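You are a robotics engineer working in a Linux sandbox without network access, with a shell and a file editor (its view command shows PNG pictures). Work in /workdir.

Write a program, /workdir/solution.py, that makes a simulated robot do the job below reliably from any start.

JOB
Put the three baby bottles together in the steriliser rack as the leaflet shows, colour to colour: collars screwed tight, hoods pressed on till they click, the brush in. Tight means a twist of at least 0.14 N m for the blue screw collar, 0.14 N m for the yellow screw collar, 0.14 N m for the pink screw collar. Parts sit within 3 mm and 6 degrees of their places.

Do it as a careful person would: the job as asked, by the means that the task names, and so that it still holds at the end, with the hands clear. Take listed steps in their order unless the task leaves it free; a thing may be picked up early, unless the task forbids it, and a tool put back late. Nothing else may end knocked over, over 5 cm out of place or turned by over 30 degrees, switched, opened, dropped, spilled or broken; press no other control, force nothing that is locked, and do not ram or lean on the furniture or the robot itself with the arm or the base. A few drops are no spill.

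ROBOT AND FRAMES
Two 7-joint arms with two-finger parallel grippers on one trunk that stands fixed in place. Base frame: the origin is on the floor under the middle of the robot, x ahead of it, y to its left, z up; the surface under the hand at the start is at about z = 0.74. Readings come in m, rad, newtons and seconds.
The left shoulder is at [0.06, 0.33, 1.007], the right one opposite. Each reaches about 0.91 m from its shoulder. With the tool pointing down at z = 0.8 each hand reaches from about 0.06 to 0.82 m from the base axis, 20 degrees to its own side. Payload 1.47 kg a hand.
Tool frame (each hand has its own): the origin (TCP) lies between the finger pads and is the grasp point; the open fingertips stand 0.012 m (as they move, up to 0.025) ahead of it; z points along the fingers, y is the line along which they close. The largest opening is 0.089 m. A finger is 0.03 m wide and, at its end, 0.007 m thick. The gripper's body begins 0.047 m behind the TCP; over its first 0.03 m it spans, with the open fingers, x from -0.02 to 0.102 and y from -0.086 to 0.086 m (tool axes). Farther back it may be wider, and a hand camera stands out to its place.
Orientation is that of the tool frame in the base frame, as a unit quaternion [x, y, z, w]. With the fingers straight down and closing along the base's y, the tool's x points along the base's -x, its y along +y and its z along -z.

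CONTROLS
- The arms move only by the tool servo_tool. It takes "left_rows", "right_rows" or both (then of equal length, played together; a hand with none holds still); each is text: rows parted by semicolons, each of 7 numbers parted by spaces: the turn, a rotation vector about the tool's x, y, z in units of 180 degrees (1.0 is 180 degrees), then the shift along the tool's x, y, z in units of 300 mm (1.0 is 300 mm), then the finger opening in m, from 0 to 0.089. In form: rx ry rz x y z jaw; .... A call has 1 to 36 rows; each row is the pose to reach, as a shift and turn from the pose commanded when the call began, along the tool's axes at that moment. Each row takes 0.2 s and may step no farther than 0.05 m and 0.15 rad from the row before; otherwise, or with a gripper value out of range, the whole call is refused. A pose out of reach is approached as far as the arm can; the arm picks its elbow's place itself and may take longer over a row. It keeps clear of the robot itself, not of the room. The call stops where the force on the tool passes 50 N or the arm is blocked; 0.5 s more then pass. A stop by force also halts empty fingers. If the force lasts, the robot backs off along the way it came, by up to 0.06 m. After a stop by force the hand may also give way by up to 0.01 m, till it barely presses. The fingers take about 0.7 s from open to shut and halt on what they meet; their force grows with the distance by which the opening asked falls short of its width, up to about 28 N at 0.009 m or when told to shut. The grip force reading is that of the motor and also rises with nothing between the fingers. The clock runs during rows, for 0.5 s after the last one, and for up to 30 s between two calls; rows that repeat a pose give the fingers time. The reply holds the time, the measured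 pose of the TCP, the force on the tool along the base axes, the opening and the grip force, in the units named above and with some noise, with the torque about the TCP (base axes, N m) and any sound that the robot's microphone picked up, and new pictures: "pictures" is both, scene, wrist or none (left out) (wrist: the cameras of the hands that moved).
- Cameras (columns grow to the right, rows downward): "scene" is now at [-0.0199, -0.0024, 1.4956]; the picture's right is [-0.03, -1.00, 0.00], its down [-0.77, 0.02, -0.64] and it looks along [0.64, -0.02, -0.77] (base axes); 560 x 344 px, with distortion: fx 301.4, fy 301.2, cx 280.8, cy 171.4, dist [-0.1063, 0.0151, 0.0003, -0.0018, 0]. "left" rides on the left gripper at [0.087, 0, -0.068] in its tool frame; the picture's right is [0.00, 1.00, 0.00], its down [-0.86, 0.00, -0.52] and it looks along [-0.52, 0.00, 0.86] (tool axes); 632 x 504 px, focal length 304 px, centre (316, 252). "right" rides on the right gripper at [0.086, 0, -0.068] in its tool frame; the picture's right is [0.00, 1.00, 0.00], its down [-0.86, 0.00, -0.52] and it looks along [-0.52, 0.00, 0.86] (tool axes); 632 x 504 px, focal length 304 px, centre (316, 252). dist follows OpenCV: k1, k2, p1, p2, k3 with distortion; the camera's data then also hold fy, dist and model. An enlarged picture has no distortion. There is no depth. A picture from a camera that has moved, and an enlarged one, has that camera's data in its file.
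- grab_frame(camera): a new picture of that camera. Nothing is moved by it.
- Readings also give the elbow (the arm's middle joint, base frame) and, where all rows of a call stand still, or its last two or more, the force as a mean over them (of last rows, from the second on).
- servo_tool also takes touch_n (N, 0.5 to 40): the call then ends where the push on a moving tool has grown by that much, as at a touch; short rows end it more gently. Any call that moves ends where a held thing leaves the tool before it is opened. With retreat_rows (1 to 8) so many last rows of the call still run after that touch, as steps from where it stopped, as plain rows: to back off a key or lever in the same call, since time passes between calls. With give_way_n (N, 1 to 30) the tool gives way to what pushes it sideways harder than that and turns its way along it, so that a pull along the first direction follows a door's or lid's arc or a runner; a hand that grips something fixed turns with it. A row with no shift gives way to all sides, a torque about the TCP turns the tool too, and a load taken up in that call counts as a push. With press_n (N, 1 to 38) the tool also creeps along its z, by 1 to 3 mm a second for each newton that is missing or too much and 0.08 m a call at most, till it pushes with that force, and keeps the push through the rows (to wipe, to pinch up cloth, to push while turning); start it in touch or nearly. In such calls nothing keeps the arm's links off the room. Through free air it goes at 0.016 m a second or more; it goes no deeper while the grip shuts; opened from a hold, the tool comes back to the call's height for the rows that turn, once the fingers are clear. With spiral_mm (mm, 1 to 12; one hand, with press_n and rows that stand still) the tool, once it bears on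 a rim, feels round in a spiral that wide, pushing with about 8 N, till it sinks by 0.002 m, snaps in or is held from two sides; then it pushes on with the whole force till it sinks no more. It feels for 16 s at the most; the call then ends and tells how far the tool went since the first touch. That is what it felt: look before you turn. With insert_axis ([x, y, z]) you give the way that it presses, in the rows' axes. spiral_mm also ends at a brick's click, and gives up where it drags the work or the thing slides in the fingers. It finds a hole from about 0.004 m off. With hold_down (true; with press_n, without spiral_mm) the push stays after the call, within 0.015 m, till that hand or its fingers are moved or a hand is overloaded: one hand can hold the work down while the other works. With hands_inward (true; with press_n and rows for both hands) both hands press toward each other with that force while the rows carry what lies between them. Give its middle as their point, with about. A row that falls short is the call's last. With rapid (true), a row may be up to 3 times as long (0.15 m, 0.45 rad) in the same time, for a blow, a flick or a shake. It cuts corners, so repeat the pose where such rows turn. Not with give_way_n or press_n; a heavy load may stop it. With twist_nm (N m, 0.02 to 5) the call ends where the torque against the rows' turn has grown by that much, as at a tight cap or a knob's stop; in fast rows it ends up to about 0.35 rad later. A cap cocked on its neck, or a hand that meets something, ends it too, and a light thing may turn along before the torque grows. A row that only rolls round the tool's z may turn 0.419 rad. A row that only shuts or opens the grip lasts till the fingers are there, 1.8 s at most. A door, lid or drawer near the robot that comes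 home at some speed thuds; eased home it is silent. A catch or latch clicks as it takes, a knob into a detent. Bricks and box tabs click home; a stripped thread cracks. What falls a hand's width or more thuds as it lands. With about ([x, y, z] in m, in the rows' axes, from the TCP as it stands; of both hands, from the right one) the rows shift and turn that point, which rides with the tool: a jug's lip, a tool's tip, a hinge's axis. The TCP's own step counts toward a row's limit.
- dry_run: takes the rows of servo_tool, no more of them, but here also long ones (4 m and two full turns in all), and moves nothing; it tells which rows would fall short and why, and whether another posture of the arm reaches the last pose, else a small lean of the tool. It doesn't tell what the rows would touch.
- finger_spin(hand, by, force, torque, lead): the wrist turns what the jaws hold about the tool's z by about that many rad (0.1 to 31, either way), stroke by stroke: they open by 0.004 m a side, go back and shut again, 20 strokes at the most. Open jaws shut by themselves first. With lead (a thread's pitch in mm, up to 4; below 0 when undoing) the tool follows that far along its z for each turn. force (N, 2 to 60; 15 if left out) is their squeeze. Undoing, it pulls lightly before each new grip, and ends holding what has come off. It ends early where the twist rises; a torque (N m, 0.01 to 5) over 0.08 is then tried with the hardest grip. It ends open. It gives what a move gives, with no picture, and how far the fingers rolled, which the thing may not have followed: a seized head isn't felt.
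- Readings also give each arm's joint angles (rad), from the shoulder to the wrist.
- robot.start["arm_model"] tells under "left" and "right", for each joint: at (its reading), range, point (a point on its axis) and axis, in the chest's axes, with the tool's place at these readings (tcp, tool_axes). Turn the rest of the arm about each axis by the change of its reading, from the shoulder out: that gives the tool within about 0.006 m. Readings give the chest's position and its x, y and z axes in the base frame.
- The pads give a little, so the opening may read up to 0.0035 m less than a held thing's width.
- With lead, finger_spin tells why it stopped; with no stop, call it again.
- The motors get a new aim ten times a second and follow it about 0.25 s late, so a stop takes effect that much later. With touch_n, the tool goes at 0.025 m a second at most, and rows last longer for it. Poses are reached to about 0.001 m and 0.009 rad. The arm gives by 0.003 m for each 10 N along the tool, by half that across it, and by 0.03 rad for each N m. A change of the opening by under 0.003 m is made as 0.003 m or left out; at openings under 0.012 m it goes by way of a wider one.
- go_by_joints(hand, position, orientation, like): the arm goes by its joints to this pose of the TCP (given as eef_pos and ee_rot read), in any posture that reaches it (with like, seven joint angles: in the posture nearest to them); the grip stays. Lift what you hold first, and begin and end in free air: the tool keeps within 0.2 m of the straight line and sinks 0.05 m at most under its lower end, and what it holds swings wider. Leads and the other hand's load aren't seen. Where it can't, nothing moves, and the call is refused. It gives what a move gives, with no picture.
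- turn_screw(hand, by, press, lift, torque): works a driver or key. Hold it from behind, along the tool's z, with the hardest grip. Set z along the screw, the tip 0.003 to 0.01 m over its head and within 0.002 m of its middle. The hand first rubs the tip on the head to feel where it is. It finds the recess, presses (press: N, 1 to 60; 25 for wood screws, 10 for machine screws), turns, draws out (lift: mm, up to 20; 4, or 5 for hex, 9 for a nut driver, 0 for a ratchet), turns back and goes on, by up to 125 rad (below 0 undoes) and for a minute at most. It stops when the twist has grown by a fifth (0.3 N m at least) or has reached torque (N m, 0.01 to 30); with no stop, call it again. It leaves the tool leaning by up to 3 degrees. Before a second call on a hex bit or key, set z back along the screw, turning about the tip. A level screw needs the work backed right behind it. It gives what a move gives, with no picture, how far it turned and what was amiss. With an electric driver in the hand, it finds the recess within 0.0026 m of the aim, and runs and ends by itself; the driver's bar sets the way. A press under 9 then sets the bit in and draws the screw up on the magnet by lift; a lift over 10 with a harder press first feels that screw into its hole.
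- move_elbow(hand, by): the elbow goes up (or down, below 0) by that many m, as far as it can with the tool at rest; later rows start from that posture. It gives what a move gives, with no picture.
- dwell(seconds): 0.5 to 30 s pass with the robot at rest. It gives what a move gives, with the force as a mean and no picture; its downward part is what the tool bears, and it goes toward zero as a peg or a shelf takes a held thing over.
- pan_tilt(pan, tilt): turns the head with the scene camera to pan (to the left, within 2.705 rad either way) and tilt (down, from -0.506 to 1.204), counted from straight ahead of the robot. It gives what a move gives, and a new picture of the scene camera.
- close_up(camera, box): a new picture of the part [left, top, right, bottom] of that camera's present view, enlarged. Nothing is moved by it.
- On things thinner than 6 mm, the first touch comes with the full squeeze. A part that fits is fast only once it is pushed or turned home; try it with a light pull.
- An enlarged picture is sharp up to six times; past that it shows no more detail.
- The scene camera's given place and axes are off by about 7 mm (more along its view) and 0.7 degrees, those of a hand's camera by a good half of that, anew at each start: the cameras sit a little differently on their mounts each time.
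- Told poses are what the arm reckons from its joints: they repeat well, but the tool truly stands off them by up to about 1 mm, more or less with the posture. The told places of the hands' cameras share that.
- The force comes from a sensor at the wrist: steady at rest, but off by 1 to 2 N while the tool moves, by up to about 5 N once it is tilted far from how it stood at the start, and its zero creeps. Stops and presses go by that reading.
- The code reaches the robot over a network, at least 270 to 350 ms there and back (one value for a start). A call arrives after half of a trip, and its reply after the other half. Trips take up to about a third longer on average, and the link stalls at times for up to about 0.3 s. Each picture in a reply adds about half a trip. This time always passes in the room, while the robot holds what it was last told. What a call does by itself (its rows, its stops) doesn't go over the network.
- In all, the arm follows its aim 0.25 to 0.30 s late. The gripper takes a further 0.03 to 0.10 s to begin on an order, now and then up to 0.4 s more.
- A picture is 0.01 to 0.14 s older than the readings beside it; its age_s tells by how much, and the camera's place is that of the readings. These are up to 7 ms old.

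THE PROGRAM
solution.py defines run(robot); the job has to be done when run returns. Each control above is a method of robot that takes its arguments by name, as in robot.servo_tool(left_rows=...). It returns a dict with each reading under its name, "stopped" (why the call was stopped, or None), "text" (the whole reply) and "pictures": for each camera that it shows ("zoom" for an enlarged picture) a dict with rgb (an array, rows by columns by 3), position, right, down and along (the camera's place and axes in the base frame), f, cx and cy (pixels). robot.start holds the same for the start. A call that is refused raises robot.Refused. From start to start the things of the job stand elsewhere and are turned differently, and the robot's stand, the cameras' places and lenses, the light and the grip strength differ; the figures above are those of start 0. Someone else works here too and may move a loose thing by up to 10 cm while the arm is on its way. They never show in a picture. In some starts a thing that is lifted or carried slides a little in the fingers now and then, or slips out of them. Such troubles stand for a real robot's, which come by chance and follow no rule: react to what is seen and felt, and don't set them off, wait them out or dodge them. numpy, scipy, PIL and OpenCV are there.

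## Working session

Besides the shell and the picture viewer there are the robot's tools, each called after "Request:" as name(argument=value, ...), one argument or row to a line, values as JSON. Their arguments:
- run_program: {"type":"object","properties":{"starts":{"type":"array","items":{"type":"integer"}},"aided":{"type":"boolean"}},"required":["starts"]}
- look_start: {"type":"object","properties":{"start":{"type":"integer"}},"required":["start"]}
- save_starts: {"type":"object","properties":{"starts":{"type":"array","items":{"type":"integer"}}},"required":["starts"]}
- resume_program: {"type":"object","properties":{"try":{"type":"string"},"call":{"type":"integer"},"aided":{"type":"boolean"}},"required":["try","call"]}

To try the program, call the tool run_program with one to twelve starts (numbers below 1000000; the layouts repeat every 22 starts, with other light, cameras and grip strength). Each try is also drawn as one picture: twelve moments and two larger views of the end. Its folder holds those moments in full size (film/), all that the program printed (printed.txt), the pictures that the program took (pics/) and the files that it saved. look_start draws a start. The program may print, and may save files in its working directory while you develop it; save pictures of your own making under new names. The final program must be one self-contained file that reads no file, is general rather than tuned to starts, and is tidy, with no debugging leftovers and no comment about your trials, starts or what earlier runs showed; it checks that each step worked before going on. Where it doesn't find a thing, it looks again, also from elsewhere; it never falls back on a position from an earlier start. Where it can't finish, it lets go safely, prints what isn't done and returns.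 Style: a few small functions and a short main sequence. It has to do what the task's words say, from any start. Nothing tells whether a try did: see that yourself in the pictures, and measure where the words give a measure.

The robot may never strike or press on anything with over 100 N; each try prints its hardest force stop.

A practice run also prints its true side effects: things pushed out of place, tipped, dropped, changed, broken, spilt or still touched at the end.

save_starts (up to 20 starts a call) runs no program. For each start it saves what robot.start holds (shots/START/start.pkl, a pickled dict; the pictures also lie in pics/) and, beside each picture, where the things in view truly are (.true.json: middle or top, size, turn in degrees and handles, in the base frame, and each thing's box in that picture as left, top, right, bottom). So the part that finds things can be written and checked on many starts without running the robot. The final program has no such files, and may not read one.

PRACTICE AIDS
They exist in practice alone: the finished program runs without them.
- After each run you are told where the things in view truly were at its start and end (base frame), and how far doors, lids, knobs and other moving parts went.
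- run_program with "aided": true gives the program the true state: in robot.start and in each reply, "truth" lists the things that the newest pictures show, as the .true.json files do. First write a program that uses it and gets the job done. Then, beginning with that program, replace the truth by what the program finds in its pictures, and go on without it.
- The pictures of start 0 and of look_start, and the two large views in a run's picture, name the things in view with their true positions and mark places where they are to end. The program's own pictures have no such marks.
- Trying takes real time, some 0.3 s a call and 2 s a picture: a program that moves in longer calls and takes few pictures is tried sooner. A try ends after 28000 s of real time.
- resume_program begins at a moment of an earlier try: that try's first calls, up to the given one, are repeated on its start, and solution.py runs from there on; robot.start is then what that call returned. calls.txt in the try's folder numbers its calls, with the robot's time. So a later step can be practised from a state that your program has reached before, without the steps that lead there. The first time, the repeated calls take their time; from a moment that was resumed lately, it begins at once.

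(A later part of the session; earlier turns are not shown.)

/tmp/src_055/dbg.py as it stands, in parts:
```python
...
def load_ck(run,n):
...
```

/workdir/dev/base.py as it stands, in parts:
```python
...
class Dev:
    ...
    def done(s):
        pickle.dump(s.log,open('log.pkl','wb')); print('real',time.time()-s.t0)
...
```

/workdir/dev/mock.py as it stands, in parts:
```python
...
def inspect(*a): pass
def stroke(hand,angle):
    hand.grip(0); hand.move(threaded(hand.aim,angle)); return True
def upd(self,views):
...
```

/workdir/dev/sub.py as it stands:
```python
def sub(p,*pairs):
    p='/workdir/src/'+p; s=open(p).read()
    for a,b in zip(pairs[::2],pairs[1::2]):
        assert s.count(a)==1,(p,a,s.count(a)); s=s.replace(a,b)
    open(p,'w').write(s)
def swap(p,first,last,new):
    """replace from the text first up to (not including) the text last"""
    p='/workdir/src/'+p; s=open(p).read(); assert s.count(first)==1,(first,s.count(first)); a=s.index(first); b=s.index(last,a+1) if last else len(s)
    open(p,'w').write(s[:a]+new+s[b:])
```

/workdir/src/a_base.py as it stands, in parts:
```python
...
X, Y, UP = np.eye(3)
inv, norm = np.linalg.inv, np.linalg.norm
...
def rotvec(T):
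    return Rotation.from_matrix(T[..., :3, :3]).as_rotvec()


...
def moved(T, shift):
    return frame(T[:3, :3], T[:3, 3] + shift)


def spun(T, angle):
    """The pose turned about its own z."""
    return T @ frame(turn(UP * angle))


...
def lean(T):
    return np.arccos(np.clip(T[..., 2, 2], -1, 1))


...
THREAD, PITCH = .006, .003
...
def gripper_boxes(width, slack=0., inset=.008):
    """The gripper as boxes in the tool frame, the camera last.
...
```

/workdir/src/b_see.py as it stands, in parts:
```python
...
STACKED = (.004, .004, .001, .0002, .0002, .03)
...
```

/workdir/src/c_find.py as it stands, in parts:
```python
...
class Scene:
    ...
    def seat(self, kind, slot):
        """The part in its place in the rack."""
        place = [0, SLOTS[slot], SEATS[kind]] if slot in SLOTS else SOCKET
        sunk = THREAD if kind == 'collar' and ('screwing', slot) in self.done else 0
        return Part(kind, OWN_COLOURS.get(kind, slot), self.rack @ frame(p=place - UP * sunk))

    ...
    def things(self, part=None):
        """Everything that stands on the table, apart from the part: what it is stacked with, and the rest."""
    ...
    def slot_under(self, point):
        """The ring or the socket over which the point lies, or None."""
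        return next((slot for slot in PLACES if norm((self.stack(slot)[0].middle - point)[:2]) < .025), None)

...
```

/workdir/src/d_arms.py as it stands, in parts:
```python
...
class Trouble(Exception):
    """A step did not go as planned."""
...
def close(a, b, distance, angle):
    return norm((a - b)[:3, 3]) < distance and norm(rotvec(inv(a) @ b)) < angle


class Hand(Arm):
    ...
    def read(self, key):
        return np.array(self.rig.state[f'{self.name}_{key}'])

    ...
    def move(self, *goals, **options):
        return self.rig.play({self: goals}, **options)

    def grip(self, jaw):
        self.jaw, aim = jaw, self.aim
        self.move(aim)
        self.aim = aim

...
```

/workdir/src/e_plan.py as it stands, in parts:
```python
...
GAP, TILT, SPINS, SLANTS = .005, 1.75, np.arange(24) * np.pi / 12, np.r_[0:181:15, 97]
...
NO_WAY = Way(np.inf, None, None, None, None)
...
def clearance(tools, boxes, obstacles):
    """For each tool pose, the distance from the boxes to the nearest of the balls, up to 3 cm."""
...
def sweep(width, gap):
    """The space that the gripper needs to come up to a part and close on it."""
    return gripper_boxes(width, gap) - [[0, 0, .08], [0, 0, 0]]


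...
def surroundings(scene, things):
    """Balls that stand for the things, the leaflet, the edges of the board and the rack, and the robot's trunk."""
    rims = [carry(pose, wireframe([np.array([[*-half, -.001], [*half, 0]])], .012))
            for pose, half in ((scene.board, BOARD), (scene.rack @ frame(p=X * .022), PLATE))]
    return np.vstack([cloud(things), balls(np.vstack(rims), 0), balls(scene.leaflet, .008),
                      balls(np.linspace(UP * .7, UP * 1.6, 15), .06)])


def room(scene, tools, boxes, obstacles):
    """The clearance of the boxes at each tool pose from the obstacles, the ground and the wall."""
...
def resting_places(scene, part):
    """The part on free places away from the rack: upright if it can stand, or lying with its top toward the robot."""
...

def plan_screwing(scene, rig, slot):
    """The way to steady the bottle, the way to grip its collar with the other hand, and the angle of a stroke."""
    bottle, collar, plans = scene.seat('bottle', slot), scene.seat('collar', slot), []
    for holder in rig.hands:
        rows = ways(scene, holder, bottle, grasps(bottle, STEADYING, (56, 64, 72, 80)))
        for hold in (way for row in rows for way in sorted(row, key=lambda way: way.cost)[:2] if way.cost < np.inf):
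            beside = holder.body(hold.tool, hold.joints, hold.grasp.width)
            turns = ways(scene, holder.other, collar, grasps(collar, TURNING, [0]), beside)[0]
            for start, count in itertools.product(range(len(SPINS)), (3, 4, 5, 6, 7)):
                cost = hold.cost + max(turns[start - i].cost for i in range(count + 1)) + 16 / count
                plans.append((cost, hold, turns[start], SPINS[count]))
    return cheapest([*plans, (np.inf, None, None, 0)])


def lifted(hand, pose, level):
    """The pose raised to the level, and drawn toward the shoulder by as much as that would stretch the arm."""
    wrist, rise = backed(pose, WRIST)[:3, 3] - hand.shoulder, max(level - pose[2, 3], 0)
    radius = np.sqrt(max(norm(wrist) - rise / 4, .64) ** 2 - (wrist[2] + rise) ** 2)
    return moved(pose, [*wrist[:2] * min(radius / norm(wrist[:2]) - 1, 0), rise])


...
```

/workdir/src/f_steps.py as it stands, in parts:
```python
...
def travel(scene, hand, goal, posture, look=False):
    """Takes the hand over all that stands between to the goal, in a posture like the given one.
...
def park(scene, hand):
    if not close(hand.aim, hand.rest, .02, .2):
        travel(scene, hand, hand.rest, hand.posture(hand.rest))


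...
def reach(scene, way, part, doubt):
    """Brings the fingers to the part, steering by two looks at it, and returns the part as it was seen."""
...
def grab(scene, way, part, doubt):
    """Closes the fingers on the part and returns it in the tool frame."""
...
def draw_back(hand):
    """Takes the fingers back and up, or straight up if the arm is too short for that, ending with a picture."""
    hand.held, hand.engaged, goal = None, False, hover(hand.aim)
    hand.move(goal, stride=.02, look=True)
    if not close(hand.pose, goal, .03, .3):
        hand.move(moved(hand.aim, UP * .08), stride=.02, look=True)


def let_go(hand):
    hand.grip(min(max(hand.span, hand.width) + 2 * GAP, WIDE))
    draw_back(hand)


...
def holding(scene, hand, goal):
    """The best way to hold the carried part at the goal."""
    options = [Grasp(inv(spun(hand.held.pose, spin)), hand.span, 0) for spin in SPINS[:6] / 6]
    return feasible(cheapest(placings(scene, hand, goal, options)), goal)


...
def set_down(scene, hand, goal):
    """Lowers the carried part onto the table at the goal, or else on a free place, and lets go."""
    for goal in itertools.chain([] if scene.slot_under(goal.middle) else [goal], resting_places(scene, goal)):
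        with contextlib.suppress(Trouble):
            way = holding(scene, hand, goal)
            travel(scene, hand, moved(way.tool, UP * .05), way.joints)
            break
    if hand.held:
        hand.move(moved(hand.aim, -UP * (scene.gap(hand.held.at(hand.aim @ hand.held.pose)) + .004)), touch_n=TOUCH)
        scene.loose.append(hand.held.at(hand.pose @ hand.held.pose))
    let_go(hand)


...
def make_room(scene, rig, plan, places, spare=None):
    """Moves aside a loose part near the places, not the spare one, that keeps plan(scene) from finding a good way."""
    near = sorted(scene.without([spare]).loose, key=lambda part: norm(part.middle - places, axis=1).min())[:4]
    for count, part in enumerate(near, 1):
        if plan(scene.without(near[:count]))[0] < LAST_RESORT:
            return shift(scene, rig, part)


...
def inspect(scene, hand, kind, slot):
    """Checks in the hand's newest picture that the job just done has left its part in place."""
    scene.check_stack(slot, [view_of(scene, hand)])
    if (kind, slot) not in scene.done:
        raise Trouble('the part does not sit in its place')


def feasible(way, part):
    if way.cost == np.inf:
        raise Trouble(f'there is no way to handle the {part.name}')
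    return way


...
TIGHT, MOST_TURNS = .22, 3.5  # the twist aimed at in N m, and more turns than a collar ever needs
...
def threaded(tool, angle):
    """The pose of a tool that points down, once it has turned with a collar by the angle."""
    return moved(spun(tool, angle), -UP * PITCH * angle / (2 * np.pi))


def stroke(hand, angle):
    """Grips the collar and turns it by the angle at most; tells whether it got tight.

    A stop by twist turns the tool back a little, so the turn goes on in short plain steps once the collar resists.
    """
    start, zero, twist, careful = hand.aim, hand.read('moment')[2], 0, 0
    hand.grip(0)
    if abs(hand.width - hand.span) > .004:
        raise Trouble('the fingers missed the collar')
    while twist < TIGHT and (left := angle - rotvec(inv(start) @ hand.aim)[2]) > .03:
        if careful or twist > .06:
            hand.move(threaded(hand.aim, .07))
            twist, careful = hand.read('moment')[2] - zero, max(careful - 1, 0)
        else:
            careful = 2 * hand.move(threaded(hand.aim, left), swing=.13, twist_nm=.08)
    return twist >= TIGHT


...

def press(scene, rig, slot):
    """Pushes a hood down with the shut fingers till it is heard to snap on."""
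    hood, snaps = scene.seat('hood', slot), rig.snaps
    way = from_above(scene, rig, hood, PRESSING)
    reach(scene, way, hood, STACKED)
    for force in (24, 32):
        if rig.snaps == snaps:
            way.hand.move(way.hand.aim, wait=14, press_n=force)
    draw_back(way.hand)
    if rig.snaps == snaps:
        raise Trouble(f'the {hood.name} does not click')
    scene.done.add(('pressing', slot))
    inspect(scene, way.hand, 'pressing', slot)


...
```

```bash
cd /workdir; cat t3; cat sm; grep -n "== screwing" runs/056_start89/trace.txt; ./t3 056_start89 266 345 210 | cut -c1-210
```

```text
#!/bin/bash
# t3 run from to [width]: compact trace with fits (first of each group of held fits), no joints
awk -v a=$2 -v b=$3 '/^#/{n=substr($1,2)+0} n>=a&&n<=b' runs/$1/trace.txt | grep "^#\|fit[0-9]\|way [lr]\|TROUBLE\|==\|survey\|REFUSED" | grep -v "left_rows.*right_rows" | sed -E "s/ M=\[[^]]*\]//g; s/ g=[0-9.]+//g; s/ t=[0-9.]+ real=[0-9]+//; s/ +/ /g; s/, /,/g; s/'//g; s/servo //; s/(l|r)[a-z]*_rows: /\1/; s/pictures: wrist/pic/; s/touch_n: /T/; s/the force on the tool changed.*/TOUCH/; s/ \((left|right) hand\)//; s/ q=\[[^]]*\]//; s/hand: //; s/(REFUSED).*/\1/" | awk '/fit[0-9]+ held/{n++; if(n%4!=1) next} 1' | cut -c1-${4:-140}
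#!/bin/bash
# sm RUNPREFIX : summary of the tries of a run
for d in runs/$1*; do echo "--- $d refused $(grep -c REFUSED $d/trace.txt) offposture $(grep -c OFFPOSTURE $d/trace.txt) OOR $(grep -c 'out of reach' $d/trace.txt)"; awk '/^#/{n=$1} /TROUBLE/{print n, $0}' $d/trace.txt | tr -s ' '; grep -v "^==\|^survey\|^('" $d/printed.txt | tail -3; done
649:    == screwing yellow #266 t=774.7 real=1036
701:    == screwing pink #310 t=887.0 real=1235
755:    == screwing blue #356 t=1006.0 real=1491
#266 {pic,l7} p=[0.5391,0.1495,1.015] F=[-0.5,-0.6,0.1] w=0.0626 
 fit281 blue collar n=1 was=0.54 score=0.82 d=[ 1.5 -0.6 1.2] rot=0.3 err=[-0. 0.2 1.2] tilt 0.3/0
 fit282 blue collar n=1 was=0.54 score=0.84 d=[ 1.4 -0.4 0.8] rot=2.0 err=[-0.2 0.4 0.8] tilt 2.0/0
 == screwing yellow #266
 way left cost=1.2 w=0.052 slant=0 tilt=0 p=[0.5418 0.0528 0.8918]
#267 go_by {left} p=[0.3012,0.4614,1.0598] F=[-0.2,-0.2,0.0] w=0.0626 
#268 go_by {right} p=[0.4605,0.0526,0.9224] F=[0.3,0.4,0.1] w=0.0619 
#269 {pic,r2} p=[0.4607,0.0526,0.8972] F=[-0.2,0.2,0.4] w=0.0653 
 fit283 yellow bottle n=1 was=0.23 score=0.82 d=[-1.6 -0.1 -1.7] rot=0.0 err=[-1.8 -0.3 -1.7] tilt 0.0/0
#270 {pic,r3,T6} p=[0.4907,0.052,0.8404] F=[-0.1,0.5,-0.1] w=0.0653 
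 fit284 yellow bottle n=2 was=0.83 score=0.85 d=[ 0.2 -0.1 -0. ] rot=0.0 err=[-1.6 -0.4 -1.8] tilt 0.0/0
#271 {r2,T6} p=[0.5479,0.0531,0.8225] F=[-0.3,0.2,0.2] w=0.0653 
#272 {r1} p=[0.5475,0.0527,0.8223] F=[-0.4,0.1,0.1] w=0.0541 
#273 go_by {left} p=[0.5427,0.0519,1.0117] F=[-0.5,-0.4,0.3] w=0.0626 
#274 {pic,l2} p=[0.5409,0.0537,1.012] F=[-0.1,0.1,0.4] w=0.0626 
 fit285 yellow collar n=1 was=0.79 score=0.87 d=[0.4 0.1 1.6] rot=0.0 err=[ 0.2 -0.1 1.6] tilt 0.0/0
#275 {pic,l3,T6} p=[0.5424,0.0531,0.9381] F=[-0.4,-0.2,-0.2] w=0.0626 
 fit286 yellow collar n=2 was=0.80 score=0.84 d=[-0.2 -0.1 -1. ] rot=0.0 err=[ 0. -0.2 0.6] tilt 0.0/0
#276 {l2,T6} p=[0.5424,0.0533,0.8923] F=[-0.4,-0.1,0.4] w=0.0626 
#277 {l1} p=[0.5424,0.0533,0.8924] F=[-0.2,-0.3,0.5] w=0.0527 
#278 {l15,twist_nm: 0.08} p=[0.5425,0.053,0.8916] F=[-0.2,-0.1,0.0] w=0.0527 
#279 {l1} p=[0.5424,0.0529,0.8917] F=[-0.3,-0.3,0.1] w=0.0619 
#280 {l13} p=[0.5426,0.0527,0.8919] F=[0.0,0.2,0.5] w=0.0619 
#281 {l1} p=[0.5427,0.0531,0.8918] F=[0.1,-0.2,0.0] w=0.0524 
#282 {l15,twist_nm: 0.08} p=[0.5424,0.0528,0.8909] F=[-0.7,-0.5,0.1] w=0.0524 
#283 {l1} p=[0.5425,0.0527,0.8909] F=[-0.8,-0.1,0.3] w=0.0615 
#284 {l13} p=[0.5429,0.053,0.8906] F=[0.1,-0.5,0.2] w=0.0615 
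#285 {l1} p=[0.5426,0.0532,0.8906] F=[-0.5,-0.4,0.1] w=0.0527 
#286 {l15,twist_nm: 0.08} p=[0.5425,0.0531,0.8897] F=[-0.4,-0.6,0.3] w=0.0527 
#287 {l1} p=[0.5428,0.0532,0.8904] F=[1.2,0.2,1.3] w=0.0615 
#288 {l13} p=[0.5425,0.0526,0.8894] F=[-0.4,-0.4,0.0] w=0.0619 
#289 {l1} p=[0.5422,0.0526,0.8897] F=[-0.4,-0.3,0.2] w=0.0527 
#290 {l15,twist_nm: 0.08} p=[0.5422,0.0529,0.8889] F=[0.0,-0.1,0.1] w=0.0527 stopped in row 15: the torque grew by the amount asked; the commanded pose is now the measured one
#291 {l1} p=[0.5423,0.0528,0.8889] F=[0.2,0.0,0.2] w=0.0527 
#292 {l1} p=[0.5424,0.0529,0.8889] F=[1.0,-0.7,0.2] w=0.0527 
#293 {l1} p=[0.5425,0.0527,0.889] F=[0.6,-0.5,0.3] w=0.0527 
#294 {l1} p=[0.5427,0.0528,0.8895] F=[1.3,-0.3,1.2] w=0.0619 
#295 {l13} p=[0.5423,0.0527,0.8892] F=[-0.2,-0.2,0.2] w=0.0619 
#296 {l1} p=[0.5425,0.0523,0.8894] F=[0.1,-0.5,0.3] w=0.0524 
#297 {l15,twist_nm: 0.08} p=[0.5425,0.0532,0.8886] F=[0.1,0.0,0.1] w=0.0524 stopped in row 15: the torque grew by the amount asked; the commanded pose is now the measured one
#298 {l1} p=[0.5425,0.0533,0.8886] F=[0.4,-0.4,0.2] w=0.0524 
#299 {l1} p=[0.5426,0.0532,0.8886] F=[0.1,-0.2,0.1] w=0.0524 
#300 {l1} p=[0.5429,0.0531,0.8891] F=[1.0,-0.2,1.3] w=0.0615 
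#301 {l13} p=[0.5421,0.0519,0.8884] F=[-0.5,-0.3,0.1] w=0.0615 
#302 {l1} p=[0.5421,0.0524,0.8885] F=[0.0,-2.3,0.0] w=0.0527 
#303 {l15,twist_nm: 0.08} p=[0.5421,0.0522,0.8879] F=[-0.3,0.4,-0.2] w=0.0527 stopped in row 15: the torque grew by the amount asked; the commanded pose is now the measured one
#304 {l1} p=[0.5422,0.0528,0.8879] F=[0.1,-0.3,-0.1] w=0.0524 
#305 {l1} p=[0.5423,0.0529,0.8879] F=[0.2,-0.5,0.1] w=0.0524 
#306 {l1} p=[0.5428,0.0525,0.8887] F=[1.4,-0.7,1.5] w=0.0629 
#307 {pic,l7} p=[0.5422,0.0524,1.0088] F=[-0.4,-0.4,0.2] w=0.0629 
 fit287 yellow collar n=1 was=0.54 score=0.72 d=[ 1.4 -1.5 3.4] rot=0.4 err=[ 0.2 -0.7 2.4] tilt 0.4/1
 fit288 yellow collar n=1 was=0.54 score=0.78 d=[ 1.3 -1.3 3.7] rot=2.5 err=[ 0.2 -0.5 2.7] tilt 2.5/1
#308 go_by {left} p=[0.2993,0.4621,1.0593] F=[0.3,-0.2,0.3] w=0.0629 
#309 {r1} p=[0.5475,0.0518,0.8227] F=[0.1,0.4,-0.1] w=0.0649 
#310 {pic,r7} p=[0.4745,0.0517,0.897] F=[0.0,-0.2,-0.1] w=0.0649 
 == screwing pink #310
 way right cost=1.4 w=0.052 slant=0 tilt=0 p=[ 0.5422 -0.0422 0.8918]
#311 {r1} p=[0.4746,0.0519,0.922] F=[0.0,0.0,0.2] w=0.0649 
#312 go_by {right} p=[0.2993,-0.3582,1.0597] F=[0.3,0.4,0.0] w=0.0649 
#313 go_by {left} p=[0.4633,-0.0643,0.9472] F=[0.6,0.0,0.1] w=0.0629 
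#314 {pic,l3} p=[0.4654,-0.0623,0.8976] F=[1.0,0.5,-0.1] w=0.0656 
 fit289 pink bottle n=1 was=0.86 score=0.87 d=[ 0.3 0.2 -0.2] rot=0.0 err=[-0.6 0. -0.2] tilt 0.0/0
#315 {pic,l3,T6} p=[0.4948,-0.0545,0.8416] F=[1.0,0.2,-0.3] w=0.0656 
 fit290 pink bottle n=2 was=0.92 score=0.92 d=[-0.1 0. 0. ] rot=0.0 err=[-0.6 0.1 -0.2] tilt 0.0/0
#316 {l2,T6} p=[0.5347,-0.0432,0.8216] F=[1.2,0.4,-0.4] w=0.0656 
#317 {l1} p=[0.5344,-0.0439,0.8221] F=[0.9,0.2,-0.2] w=0.0544 
#318 go_by {right} p=[0.5422,-0.0408,1.0118] F=[-0.1,0.3,0.1] w=0.0649 
#319 {pic,r2} p=[0.5423,-0.0432,1.0117] F=[0.2,0.1,0.1] w=0.0619 
 fit291 pink collar n=1 was=0.82 score=0.84 d=[-0.3 -0. -0. ] rot=0.0 err=[-1.2 -1.2 -0. ] tilt 0.0/0
#320 {pic,r3,T6} p=[0.5414,-0.0432,0.937] F=[0.0,0.1,0.2] w=0.0619 
 fit292 pink collar n=2 was=0.81 score=0.84 d=[ 0.1 -0. -0.6] rot=0.0 err=[-1.1 -1.2 -0.6] tilt 0.0/0
#321 {r2,T6} p=[0.5421,-0.0433,0.8913] F=[0.3,-0.2,0.1] w=0.0619 
#322 {r1} p=[0.5421,-0.0434,0.8914] F=[0.2,-0.2,0.2] w=0.052 
#323 {r15,twist_nm: 0.08} p=[0.5416,-0.0424,0.8907] F=[-1.3,3.0,0.0] w=0.052 
#324 {r1} p=[0.5417,-0.0437,0.8906] F=[0.1,0.3,-0.1] w=0.0626 
#325 {r13} p=[0.5418,-0.0431,0.8905] F=[-0.2,-0.2,-0.2] w=0.0626 
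#326 {r1} p=[0.5418,-0.0432,0.8905] F=[-0.1,-0.4,0.0] w=0.0527 
#327 {r15,twist_nm: 0.08} p=[0.5416,-0.0426,0.8896] F=[-2.0,2.7,-0.1] w=0.0527 
#328 {r1} p=[0.5418,-0.0437,0.8898] F=[0.0,0.1,-0.1] w=0.0619 
#329 {r13} p=[0.5419,-0.0433,0.8896] F=[-0.1,0.0,-0.3] w=0.0619 
#330 {r1} p=[0.5419,-0.0435,0.8897] F=[0.2,0.0,-0.2] w=0.0527 
#331 {r15,twist_nm: 0.08} p=[0.5415,-0.0418,0.8891] F=[-2.3,2.4,0.0] w=0.0527 
#332 {r1} p=[0.5423,-0.0432,0.889] F=[0.2,0.1,-0.1] w=0.0619 
#333 {r13} p=[0.5423,-0.0431,0.8884] F=[0.5,-0.2,-0.2] w=0.0619 
#334 {r1} p=[0.5422,-0.0431,0.8885] F=[0.4,-0.1,0.0] w=0.052 
#335 {r15,twist_nm: 0.08} p=[0.5417,-0.0426,0.8879] F=[-1.8,2.7,0.1] w=0.052 
#336 {r1} p=[0.5421,-0.0435,0.888] F=[0.5,0.2,-0.2] w=0.0626 
#337 {r13} p=[0.542,-0.0436,0.8875] F=[0.2,0.1,0.1] w=0.0626 
#338 {r1} p=[0.542,-0.0436,0.8876] F=[0.3,0.2,0.1] w=0.0527 
#339 {r15,twist_nm: 0.08} p=[0.5415,-0.0421,0.8871] F=[-2.0,2.5,-0.1] w=0.0527 
#340 {r1} p=[0.5426,-0.0431,0.8869] F=[0.3,0.1,0.0] w=0.0619 
#341 {r13} p=[0.5423,-0.0423,0.8867] F=[0.3,0.3,-0.2] w=0.0619 
#342 {r1} p=[0.5422,-0.0421,0.8867] F=[0.3,0.3,-0.1] w=0.0527 
#343 {r15,twist_nm: 0.08} p=[0.5423,-0.0416,0.8859] F=[0.3,0.3,-0.3] w=0.0527 
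#344 {r1} p=[0.5421,-0.0417,0.8859] F=[0.2,0.1,-0.2] w=0.0619 
#345 {r13} p=[0.5419,-0.0416,0.8856] F=[0.2,0.1,-0.3] w=0.0619 
```

```bash
cd /workdir; cp -r src /tmp/src_056; python3 - <<'E'
exec(open('/workdir/dev/sub.py').read())
sub('f_steps.py',
'''    for goal in itertools.chain([] if scene.slot_under(goal.middle) else [goal], resting_places(scene, goal)):
        with contextlib.suppress(Trouble):
            way = holding(scene, hand, goal)
            travel(scene, hand, moved(way.tool, UP * .05), way.joints)
            break
''','''    for goal in itertools.chain([] if scene.slot_under(goal.middle) else [goal], resting_places(scene, goal)):
        with contextlib.suppress(Trouble):
            if hand.held:
                way = holding(scene, hand, goal)
                travel(scene, hand, moved(way.tool, UP * .05), way.joints)
            break
''')
E
cat > dev/scr_plans.py <<'E'
import glob,re,os
src=open('/workdir/src/e_plan.py').read()
a=src.index('def plan_screwing'); b=src.index('def lifted')
old=src[a:b]
def variant(add):
    ns=dict(globals()); exec(old.replace('hold.grasp.width)\n','hold.grasp.width) + %s\n'%add),ns); return ns['plan_screwing']
V=[variant(x) for x in ADDS]
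seen={}
for d in sorted(glob.glob('/workdir/runs/04[567]_*')+glob.glob('/workdir/runs/05[56]_*')):
    seen.setdefault(int(d.split('start')[1])%22,d)
for L in sorted(seen)[PART::2]:
    d=seen[L]; out=[]
    for l in open(d+'/trace.txt'):
        m=re.match(r'    == screwing (\w+) #(\d+)',l)
        if m:
            sc,rig=load_ck(os.path.basename(d),int(m[2])); t=[]
            for v in V:
                c,hold,way,ang=v(sc,rig,m[1])
                t.append(f"{c:.1f}/{np.degrees(ang):.0f}/{180-np.degrees(lean(hold.tool)):.0f}{'u' if hold.tool[2,0]>0 else 'd'}{hold.grasp.pose[2,3]*1000:.0f}" if hold and c<np.inf else 'NONE')
            out.append(m[1][0]+' '+' '.join(t))
    print(L,' | '.join(out),flush=True)
E
for p in 0 1; do (echo "PART=$p;ADDS=['[0,0,0,0]','[0,0,THREAD,.003]']"; cat dev/scr_plans.py) | OMP_NUM_THREADS=1 src/py > /tmp/sp$p.txt 2>&1 & done; wait; cat /tmp/sp0.txt /tmp/sp1.txt | sort -n
```

```text
0 
1 y 5.5/105/64d62 7.1/90/72d71 | p 5.3/105/64d62 7.0/90/72d71 | b 5.3/105/64d62 6.9/90/72d71
2 y 5.5/105/64d62 7.2/90/72d71 | p 5.3/105/64d62 6.9/90/72d71 | b 5.3/105/64d62 6.9/90/72d71
3 y 5.5/105/64d62 7.1/90/72d71 | p 5.3/105/64d62 7.0/60/64d62 | b 5.3/105/64d62 6.9/90/72d71
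4 y 5.5/105/64d62 7.1/90/72d71 | p 5.2/105/64d62 6.8/90/72d71 | b 5.3/105/64d62 6.9/90/72d71
5 y 5.5/105/64d62 7.1/90/72d71 | p 5.2/105/64d62 6.8/90/72d71 | b 5.3/105/64d62 7.0/90/72d71
6 y 5.5/105/64d62 7.1/90/72d71 | p 5.2/105/64d62 6.8/90/72d71 | b 5.3/105/64d62 6.9/90/72d71
7 y 5.4/105/64d62 7.0/90/72d71 | p 5.3/105/64d62 7.0/90/72d71 | b NONE NONE | b 5.3/105/64d62 6.9/60/64d62
8 y 5.6/105/64d62 7.1/90/72d71 | p 5.4/105/64d62 7.0/90/72d71 | b 5.3/105/64d62 7.0/60/64d62
9 y 5.4/105/64d62 7.0/90/72d71 | p 5.4/105/64d62 7.0/90/72d71 | b 5.5/105/64d62 7.0/90/72d71
10 y 5.5/105/64d62 7.1/90/72d71 | p 5.3/105/64d62 7.0/90/72d71 | b 5.3/105/64d62 6.9/90/72d71
11 y 5.4/105/64d62 7.0/90/72d71 | p 5.4/105/64d62 7.0/90/72d71 | b 5.5/105/64d62 7.0/90/72d71
12 y 5.5/105/64d62 7.1/90/72d71 | p 5.2/105/64d62 6.8/90/72d71 | b 5.3/105/64d62 6.9/90/72d71 | p 5.3/105/64d62 6.9/90/72d71
13 y NONE NONE | p 5.3/105/64d62 6.8/90/72d71 | b 5.3/105/64d62 6.9/60/64d62 | y 5.5/105/64d62 7.1/90/72d71
14 y 5.4/105/64d62 7.0/90/72d71 | p 5.4/105/64d62 7.0/90/72d71 | b 5.5/105/64d62 7.0/90/72d71
15 y NONE NONE | p 5.3/105/64d62 7.0/90/72d71 | b 5.5/105/64d62 7.0/90/72d71 | y 5.4/105/64d62 6.9/90/72d71
16 y NONE NONE | p 5.3/105/64d62 6.9/90/72d71 | b 5.3/105/64d62 6.9/90/72d71 | y 5.4/105/64d62 7.0/90/72d71
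17 y 5.4/105/64d62 7.1/90/72d71 | p 5.3/105/64d62 7.0/90/72d71 | b 5.3/105/64d62 6.9/60/64d62
18 y 5.4/105/64d62 7.0/90/72d71 | p 5.4/105/64d62 7.0/90/72d71 | b 5.5/105/64d62 7.0/90/72d71
19 
20 y 5.5/105/64d62 7.1/90/72d71 | p 5.3/105/64d62 7.0/90/72d71 | b 5.3/105/64d62 6.9/90/72d71
21 y 5.5/105/64d62 7.1/90/72d71 | p 5.2/105/64d62 6.8/90/72d71 | b 5.3/105/64d62 7.0/60/64d62
```

```bash
cd /workdir; cat > dev/scr2.py <<'E'
import glob,re,os
src=open('/workdir/src/e_plan.py').read()
a=src.index('def plan_screwing'); b=src.index('def lifted')
old=src[a:b]
def variant(add):
    ns=dict(globals()); exec(old.replace('hold.grasp.width)\n','hold.grasp.width) + %s\n'%add),ns); return ns['plan_screwing']
V=[variant(x) for x in ADDS]
for d in RUNS:
    for l in open('/workdir/runs/'+d+'/trace.txt'):
        m=re.match(r'    == screwing (\w+) #(\d+)',l)
        if m:
            sc,rig=load_ck(d,int(m[2])); t=[]
            for v in V:
                c,hold,way,ang=v(sc,rig,m[1])
                if c==np.inf: t.append('NONE'); continue
                body=hold.hand.body(hold.tool,hold.joints,hold.grasp.width)
                tools=np.array([moved(spun(way.tool,a),-UP*THREAD) for a in np.arange(0,ang+.01,np.pi/36)])
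                cl=np.minimum(clearance(tools,gripper_boxes(.052,GAP),body),clearance(tools,gripper_boxes(.062),body))
                bottle=sc.seat('bottle',m[1]); env=room(sc,hold.tool[None],sweep(.055,GAP),surroundings(sc,sc.things(bottle)[1]))[0]
                t.append(f"{c:.1f}/{np.degrees(ang):.0f}/{180-np.degrees(lean(hold.tool)):.0f}h{hold.grasp.pose[2,3]*1000:.0f} cl {cl[0]*1000:.1f},{cl.min()*1000:.1f},{cl[-1]*1000:.1f} env {env*1000:.1f}")
            print(d[-3:],m[1][0],' | '.join(t),flush=True)
E
(echo "RUNS=['056_start89'];ADDS=['[0,0,0,0]','[0,0,THREAD,0]','[0,0,THREAD,.0015]','[0,0,THREAD,.003]']"; cat dev/scr2.py) | OMP_NUM_THREADS=1 src/py > /tmp/sp0.txt 2>&1 &
(echo "RUNS=['056_start98'];ADDS=['[0,0,0,0]','[0,0,THREAD,0]','[0,0,THREAD,.0015]','[0,0,THREAD,.003]']"; cat dev/scr2.py) | OMP_NUM_THREADS=1 src/py > /tmp/sp1.txt 2>&1; wait; cat /tmp/sp0.txt /tmp/sp1.txt; ls runs | grep "^05[56]"
```

```text
t89 y 5.5/105/64h62 cl 0.7,-1.8,-1.8 env 8.5 | 6.0/105/72h71 cl 4.1,3.1,3.1 env 6.2 | 6.4/105/72h71 cl 4.1,3.1,3.1 env 6.2 | 7.1/90/72h71 cl 4.1,4.1,4.1 env 6.2
t89 p 5.3/105/64h62 cl -1.8,-1.8,0.7 env 11.1 | 6.0/105/72h71 cl 4.1,3.1,3.1 env 6.2 | 6.4/105/72h71 cl 4.1,3.1,3.1 env 6.2 | 7.0/90/72h71 cl 4.1,4.1,4.1 env 6.0
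t89 b 5.3/105/64h62 cl 0.7,-1.8,-1.8 env 11.1 | 6.0/105/72h71 cl 4.1,3.1,3.1 env 6.2 | 6.4/105/72h71 cl 4.1,3.1,3.1 env 6.2 | 6.9/90/72h71 cl 4.1,4.1,4.1 env 6.2
t98 y 5.5/105/64h62 cl 0.7,-1.8,-1.8 env 8.5 | 6.0/105/72h71 cl 4.1,3.1,3.1 env 6.2 | 6.4/105/72h71 cl 4.1,3.1,3.1 env 6.2 | 7.1/90/72h71 cl 4.1,4.1,4.1 env 6.2
t98 p 5.3/105/64h62 cl -1.8,-1.8,0.7 env 11.1 | 6.0/105/72h71 cl 3.1,3.1,4.1 env 6.2 | 6.4/105/72h71 cl 3.1,3.1,4.1 env 6.2 | 7.0/90/72h71 cl 4.1,4.1,4.1 env 6.2
t98 b 5.3/105/64h62 cl 0.7,-1.8,-1.8 env 11.1 | 6.0/105/72h71 cl 4.1,3.1,3.1 env 6.2 | 6.4/105/72h71 cl 4.1,3.1,3.1 env 6.2 | 6.9/90/72h71 cl 4.1,4.1,4.1 env 6.2
055_start69
055_start70
055_start71
055_start73
055_start74
055_start79
055_start81
055_start83
055_start85
055_start86
055_start87
055_start88
056_start100
056_start102
056_start104
056_start106
056_start107
056_start85
056_start89
056_start90
056_start94
056_start97
056_start98
056_start99
```

```bash
cd /workdir; python3 - <<'E'
exec(open('/workdir/dev/sub.py').read())
sub('e_plan.py','''            beside = holder.body(hold.tool, hold.joints, hold.grasp.width)
''','''            beside = holder.body(hold.tool, hold.joints, hold.grasp.width) + [0, 0, THREAD, 0]  # the collar will sink
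''')
swap('f_steps.py','def stroke(hand, angle):','def press(scene','''def stroke(hand, start, angle, careful=0):
    """Grips the collar at the start pose and turns it by the angle at most; tells whether it got tight, and lets go.

    A stop by twist turns the tool back a little, so the turn goes on in short plain steps once the collar resists.
    careful is the number of such steps to begin with.
    """
    if not close(hand.aim, start, .002, .02):
        hand.move(start)
    zero, twist = hand.read('moment')[2], 0
    hand.grip(0)
    if abs(hand.width - hand.span) > .004:
        raise Trouble('the fingers missed the collar')
    while twist < TIGHT and (left := angle - rotvec(inv(start) @ hand.aim)[2]) > .03:
        if careful or twist > .06:
            hand.move(threaded(hand.aim, .07))
            twist, careful = hand.read('moment')[2] - zero, max(careful - 1, 0)
        else:
            careful = 5 * hand.move(threaded(hand.aim, left), swing=.13, twist_nm=.08)
    hand.grip(hand.span + 2 * GAP)
    return twist >= TIGHT


def screw(scene, rig, slot):
    """Tightens a collar stroke by stroke while the other hand steadies the bottle; a second grip confirms it."""
    bottle, collar = scene.seat('bottle', slot), scene.seat('collar', slot)
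    cost, hold, way, angle = plan_screwing(scene, rig, slot)
    if cost == np.inf:
        make_room(scene, rig, lambda scene: plan_screwing(scene, rig, slot), [bottle.middle - X * .1])
    hand = feasible(way if cost < np.inf else NO_WAY, collar).hand
    park(scene, hand)
    grab(scene, hold, bottle, STACKED)
    reach(scene, way, collar, STACKED)
    first = hand.aim
    for turned in np.arange(0, MOST_TURNS * 2 * np.pi, angle):
        start = moved(first, -UP * min(THREAD, PITCH * turned / (2 * np.pi)))
        if stroke(hand, start, angle) and stroke(hand, spun(start, angle / 2 - .2), .45, careful=7):
            break
    else:
        raise Trouble(f'the {collar.name} does not get tight')
    scene.done.add(('screwing', slot))
    draw_back(hand)
    inspect(scene, hand, 'screwing', slot)
    park(scene, hand)
    let_go(hold.hand)


''')
s=open('/workdir/dev/mock.py').read()
s=s.replace('''def stroke(hand,angle):
    hand.grip(0); hand.move(threaded(hand.aim,angle)); return True''','''def stroke(hand,start,angle,careful=0):
    hand.move(start); hand.grip(0); hand.move(threaded(hand.aim,angle)); hand.grip(.062); return True''')
open('/workdir/dev/mock.py','w').write(s)
E
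src/build dev "MOST=10" "STOP='hood'"; awk 'length>120' src/[a-f]_*.py
```

```text
1633 lines
```

Request:
resume_program(
  try="056_start89",
  call=266,
  aided=true,
)

```text
start 89: the program ran to its end; ended at 1156 s after 146 calls; force stops 0; side effects: none; picture: runs/057_start89/film.png
truly, at the start (base frame, m): blue baby bottle middle [0.681, -0.312, 0.808], turned 89.0 degrees; vent tube middle [0.553, 0.405, 0.766], turned -168.0 degrees; rubber teat middle [0.793, 0.352, 0.768], turned 4.0 degrees; yellow baby bottle middle [0.677, 0.178, 0.808], turned -173.0 degrees; vent tube middle [0.672, 0.414, 0.766], turned -51.0 degrees; rubber teat middle [0.414, 0.332, 0.752], turned -103.0 degrees; pink baby bottle middle [0.69, -0.046, 0.808], turned 170.0 degrees; vent tube middle [0.452, 0.02, 0.777], turned -169.0 degrees; rubber teat middle [0.626, 0.263, 0.773], turned -25.0 degrees; teat brush middle [0.823, -0.209, 0.796], turned 30.0 degrees; blue screw collar middle [0.501, -0.137, 0.766], turned 119.0 degrees; blue bottle hood middle [0.683, 0.042, 0.773], turned -148.0 degrees; yellow screw collar middle [0.464, -0.347, 0.762], turned -77.0 degrees; yellow bottle hood middle [0.614, -0.298, 0.773], turned -88.0 degrees; pink screw collar middle [0.616, -0.222, 0.766], turned 178.0 degrees; pink bottle hood middle [0.763, 0.434, 0.773], turned 176.0 degrees
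truly, at the end (base frame, m): blue baby bottle middle [0.544, 0.148, 0.816], turned 136.0 degrees; vent tube middle [0.544, 0.148, 0.851], turned 125.0 degrees; rubber teat middle [0.544, 0.147, 0.897], turned -33.0 degrees; yellow baby bottle middle [0.542, 0.053, 0.816], turned 153.0 degrees; vent tube middle [0.543, -0.042, 0.851], turned 111.0 degrees; rubber teat middle [0.542, -0.042, 0.897], turned 126.0 degrees; pink baby bottle middle [0.543, -0.042, 0.816], turned 167.0 degrees; vent tube middle [0.542, 0.053, 0.851], turned 139.0 degrees; rubber teat middle [0.542, 0.053, 0.897], turned -61.0 degrees; teat brush middle [0.605, 0.006, 0.816], turned 55.0 degrees; blue screw collar middle [0.544, 0.148, 0.874], turned 160.0 degrees; blue bottle hood middle [0.683, 0.042, 0.773], turned -148.0 degrees; yellow screw collar middle [0.542, 0.053, 0.874], turned 17.0 degrees; pink screw collar middle [0.543, -0.042, 0.874], turned 167.0 degrees; pink bottle hood middle [0.763, 0.434, 0.773], turned 176.0 degrees; steriliser rack middle [0.565, 0.053, 0.77], turned -90.0 degrees
resumed /workdir/runs/056_start89/ck_0266.pkl
real 586 s, sim 1155.9 s
```

```bash
cd /workdir; (echo "import glob;RUNS=sorted(glob.glob('/workdir/runs/057*'))"; cat dev/screws.py)|src/py; grep "^#\|==" runs/057_start89/trace.txt | sed -E "s/ t=[0-9.]+ real=[0-9]+//; s/ q=\[[^]]*\]//; s/stopped in row/STOP/" | cut -c1-170 | sed -n 1,60p
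```

```text
057_start89 1 y 716 M0.26 F0.7 7:68 | p 716 M0.41 F0.6 7:67 | b 704 M0.25 F0.6 7:59
[704.1156 704.357  704.5984 705.3225 710.1502 716.1849 716.3039 716.4229]
    == screwing yellow #266
#267 go_by {'hand': 'left'} p=[0.3006, 0.4612, 1.0602] F=[-0.1, -0.1, 0.2] M=[0.01, -0.03, 0.01] w=0.0626 g=0.0 
#268 go_by {'hand': 'right'} p=[0.4558, 0.0526, 0.9457] F=[0.2, 0.0, 0.4] M=[0.02, 0.07, 0.03] w=0.0619 g=0.0 
#269 servo {'pictures': 'wrist', 'right_rows': 3} p=[0.4567, 0.0526, 0.896] F=[-0.1, 0.2, 0.4] M=[0.01, 0.07, 0.0] w=0.0653 g=0.1 
#270 servo {'pictures': 'wrist', 'right_rows': 3, 'touch_n': 6} p=[0.4902, 0.0527, 0.8423] F=[-0.2, 0.5, 0.2] M=[-0.01, 0.03, -0.04] w=0.0653 g=0.1 
#271 servo {'right_rows': 2, 'touch_n': 6} p=[0.5422, 0.0525, 0.8313] F=[-0.2, 0.5, 0.2] M=[-0.01, 0.03, -0.05] w=0.0653 g=0.1 
#272 servo {'right_rows': 1} p=[0.5419, 0.0527, 0.8315] F=[-0.5, 0.1, 2.6] M=[-0.02, 0.05, -0.05] w=0.0541 g=28.2 
#273 go_by {'hand': 'left'} p=[0.5417, 0.0536, 1.0125] F=[-0.5, -0.1, 0.1] M=[0.0, -0.07, 0.02] w=0.0626 g=0.1 
#274 servo {'pictures': 'wrist', 'left_rows': 2} p=[0.5418, 0.0536, 1.0122] F=[-0.2, 0.0, -0.2] M=[-0.02, -0.03, 0.02] w=0.0626 g=0.1 
#275 servo {'pictures': 'wrist', 'left_rows': 3, 'touch_n': 6} p=[0.542, 0.0541, 0.9385] F=[-0.3, -0.4, 0.1] M=[0.05, -0.04, 0.02] w=0.0626 g=0.1 
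#276 servo {'left_rows': 2, 'touch_n': 6} p=[0.542, 0.054, 0.8923] F=[-0.3, -0.1, 0.4] M=[0.01, -0.05, 0.02] w=0.0626 g=0.0 
#277 servo {'left_rows': 1} p=[0.5421, 0.0538, 0.8928] F=[0.7, -2.2, 0.2] M=[-0.04, -0.01, 0.02] w=0.0527 g=27.9 
#278 servo {'left_rows': 15, 'twist_nm': 0.08} p=[0.542, 0.0536, 0.892] F=[0.8, -2.1, -0.1] M=[-0.02, -0.03, 0.02] w=0.0527 g=28.0 
#279 servo {'left_rows': 1} p=[0.542, 0.0537, 0.8922] F=[-0.6, -0.4, -0.1] M=[0.05, -0.09, 0.01] w=0.0619 g=0.0 
#280 servo {'left_rows': 13} p=[0.5419, 0.0537, 0.8916] F=[0.0, -0.6, -0.2] M=[0.07, -0.01, 0.01] w=0.0619 g=0.1 
#281 servo {'left_rows': 1} p=[0.5419, 0.0538, 0.8919] F=[0.5, -2.7, 0.0] M=[-0.03, -0.02, 0.02] w=0.0524 g=27.8 
#282 servo {'left_rows': 15, 'twist_nm': 0.08} p=[0.5424, 0.0534, 0.8911] F=[-0.2, -0.4, 0.1] M=[0.04, -0.06, 0.04] w=0.0524 g=27.7 
#283 servo {'left_rows': 1} p=[0.5423, 0.0534, 0.8912] F=[-0.1, -0.3, 0.1] M=[0.04, -0.02, 0.01] w=0.0615 g=0.1 
#284 servo {'left_rows': 13} p=[0.5422, 0.0537, 0.891] F=[-0.3, -0.2, 0.1] M=[0.01, -0.05, 0.01] w=0.0615 g=0.0 
#285 servo {'left_rows': 1} p=[0.5423, 0.0533, 0.8911] F=[-0.3, -0.5, 0.0] M=[0.02, -0.09, 0.02] w=0.0527 g=27.9 
#286 servo {'left_rows': 15, 'twist_nm': 0.08} p=[0.5421, 0.0534, 0.8903] F=[0.2, -0.4, 0.0] M=[0.04, -0.03, 0.02] w=0.0527 g=27.8 
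#287 servo {'left_rows': 1} p=[0.542, 0.0534, 0.8903] F=[-0.3, -0.6, -0.1] M=[0.07, -0.04, 0.01] w=0.0615 g=0.1 
#288 servo {'left_rows': 13} p=[0.5417, 0.0546, 0.8899] F=[-0.5, -0.4, -0.1] M=[0.06, -0.07, 0.03] w=0.0615 g=0.0 
#289 servo {'left_rows': 1} p=[0.542, 0.0535, 0.8901] F=[-0.1, -2.5, 0.0] M=[-0.21, -0.1, 0.03] w=0.0527 g=27.4 
#290 servo {'left_rows': 15, 'twist_nm': 0.08} p=[0.5421, 0.0536, 0.8893] F=[0.0, -0.6, 0.2] M=[0.05, -0.04, 0.04] w=0.0527 g=27.0 
#291 servo {'left_rows': 1} p=[0.542, 0.0535, 0.8893] F=[-0.2, -0.5, -0.1] M=[0.06, -0.03, 0.02] w=0.0619 g=0.1 
#292 servo {'left_rows': 13} p=[0.5426, 0.0531, 0.8893] F=[-0.6, -0.2, 0.0] M=[0.01, -0.09, 0.01] w=0.0619 g=0.1 
#293 servo {'left_rows': 1} p=[0.5423, 0.0532, 0.8893] F=[-0.3, 0.0, 0.2] M=[0.0, -0.07, 0.01] w=0.0524 g=27.5 
#294 servo {'left_rows': 15, 'twist_nm': 0.08} p=[0.5421, 0.0532, 0.8886] F=[0.3, 0.2, 0.5] M=[0.02, -0.03, 0.02] w=0.0524 g=27.9 
#295 servo {'left_rows': 1} p=[0.5421, 0.0532, 0.8886] F=[-0.3, -0.3, 0.1] M=[0.03, -0.05, 0.01] w=0.0626 g=0.1 
#296 servo {'left_rows': 13} p=[0.5426, 0.0528, 0.8888] F=[-0.3, -0.6, 0.3] M=[0.08, -0.04, 0.01] w=0.0626 g=0.1 
#297 servo {'left_rows': 1} p=[0.5423, 0.0529, 0.8888] F=[-0.5, 0.0, 2.5] M=[0.04, -0.03, 0.01] w=0.0527 g=28.0 
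#298 servo {'left_rows': 15, 'twist_nm': 0.08} p=[0.5425, 0.0532, 0.8879] F=[-1.4, 0.9, 2.5] M=[0.25, -0.43, 0.03] w=0.0527 g=27.7 
#299 servo {'left_rows': 1} p=[0.5423, 0.053, 0.8876] F=[-0.3, -0.2, 0.1] M=[0.01, -0.04, 0.02] w=0.0615 g=0.0 
#300 servo {'left_rows': 13} p=[0.5418, 0.0531, 0.8874] F=[-0.4, -0.5, -0.1] M=[0.06, -0.07, 0.02] w=0.0619 g=0.1 
#301 servo {'left_rows': 1} p=[0.5423, 0.0531, 0.8875] F=[-0.2, -0.3, -0.1] M=[0.03, -0.06, 0.01] w=0.0527 g=27.5 
#302 servo {'left_rows': 15, 'twist_nm': 0.08} p=[0.5422, 0.0531, 0.8869] F=[-0.5, 0.0, 0.1] M=[0.01, -0.02, -0.09] w=0.0527 g=27.6 STOP 12 (left hand): the torque grew b
#303 servo {'left_rows': 1} p=[0.5423, 0.0529, 0.8869] F=[-0.2, -0.4, 0.0] M=[0.04, -0.04, 0.15] w=0.0527 g=27.1 
#304 servo {'left_rows': 1} p=[0.5423, 0.0529, 0.8869] F=[-0.4, -0.1, 0.4] M=[0.01, -0.07, 0.19] w=0.0527 g=27.6 
#305 servo {'left_rows': 1} p=[0.5425, 0.0526, 0.8868] F=[-0.6, -0.6, -0.1] M=[0.02, -0.09, 0.22] w=0.0527 g=27.9 
#306 servo {'left_rows': 1} p=[0.5425, 0.0526, 0.8868] F=[-0.2, -0.7, 0.4] M=[0.07, -0.03, 0.25] w=0.0527 g=27.3 
#307 servo {'left_rows': 1} p=[0.5425, 0.0526, 0.8868] F=[-0.2, -0.3, 0.0] M=[0.03, -0.03, 0.01] w=0.0619 g=0.1 
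#308 servo {'left_rows': 6} p=[0.5421, 0.0529, 0.8877] F=[-0.4, -0.5, 0.2] M=[0.07, -0.05, 0.01] w=0.0619 g=0.1 
#309 servo {'left_rows': 1} p=[0.5425, 0.0528, 0.8877] F=[-0.4, -0.2, -0.2] M=[0.02, -0.05, 0.01] w=0.0527 g=27.8 
#310 servo {'left_rows': 1} p=[0.5426, 0.0527, 0.8877] F=[-0.5, -0.4, 0.2] M=[0.04, -0.09, 0.26] w=0.0527 g=28.5 
#311 servo {'left_rows': 1} p=[0.5425, 0.0527, 0.8877] F=[-0.3, 0.0, 0.1] M=[0.0, -0.05, 0.01] w=0.0619 g=0.1 
#312 servo {'pictures': 'wrist', 'left_rows': 7} p=[0.5418, 0.0528, 1.0078] F=[-0.2, -0.4, 0.2] M=[0.05, -0.03, 0.01] w=0.0619 g=0.1 
#313 go_by {'hand': 'left'} p=[0.3009, 0.4619, 1.0598] F=[-0.2, -0.4, 0.5] M=[0.04, -0.02, 0.01] w=0.0619 g=0.1 
#314 servo {'right_rows': 1} p=[0.5417, 0.0525, 0.8317] F=[0.0, 0.3, -0.1] M=[0.0, 0.01, -0.03] w=0.0653 g=0.1 
#315 servo {'pictures': 'wrist', 'right_rows': 6} p=[0.4658, 0.0517, 0.896] F=[0.0, 0.3, -0.1] M=[0.01, 0.0, -0.03] w=0.0653 g=0.1 
    == screwing pink #315
#316 servo {'right_rows': 1} p=[0.4657, 0.0525, 0.9212] F=[0.1, -0.1, -0.1] M=[0.02, 0.0, 0.02] w=0.0653 g=0.1 
#317 go_by {'hand': 'right'} p=[0.4571, -0.0414, 0.9208] F=[-0.2, 0.2, 0.0] M=[0.01, 0.0, -0.02] w=0.0653 g=0.1 
#318 servo {'pictures': 'wrist', 'right_rows': 2} p=[0.4563, -0.0414, 0.896] F=[-0.2, 0.3, 0.3] M=[0.0, 0.04, -0.02] w=0.0653 g=0.1 
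#319 servo {'pictures': 'wrist', 'right_rows': 3, 'touch_n': 6} p=[0.4892, -0.0431, 0.8421] F=[0.0, 0.3, 0.5] M=[0.0, 0.08, -0.03] w=0.0653 g=0.1 
#320 servo {'right_rows': 2, 'touch_n': 6} p=[0.5427, -0.0432, 0.8303] F=[-0.3, 0.3, 0.1] M=[0.0, 0.0, -0.03] w=0.0653 g=0.0 
#321 servo {'right_rows': 1} p=[0.542, -0.0425, 0.8303] F=[-0.4, 0.3, 0.2] M=[0.0, 0.0, -0.02] w=0.0544 g=27.7 
#322 go_by {'hand': 'left'} p=[0.543, -0.0424, 1.0116] F=[-0.6, -0.2, -0.2] M=[0.02, -0.08, 0.0] w=0.0619 g=0.0 
#323 servo {'pictures': 'wrist', 'left_rows': 2} p=[0.543, -0.0424, 1.0117] F=[-0.7, -0.1, 0.3] M=[0.01, -0.09, 0.0] w=0.0619 g=0.0 
#324 servo {'pictures': 'wrist', 'left_rows': 3, 'touch_n': 6} p=[0.5432, -0.0425, 0.9392] F=[-0.1, -0.4, -0.1] M=[0.04, -0.01, 0.01] w=0.0619 g=0.1 
```

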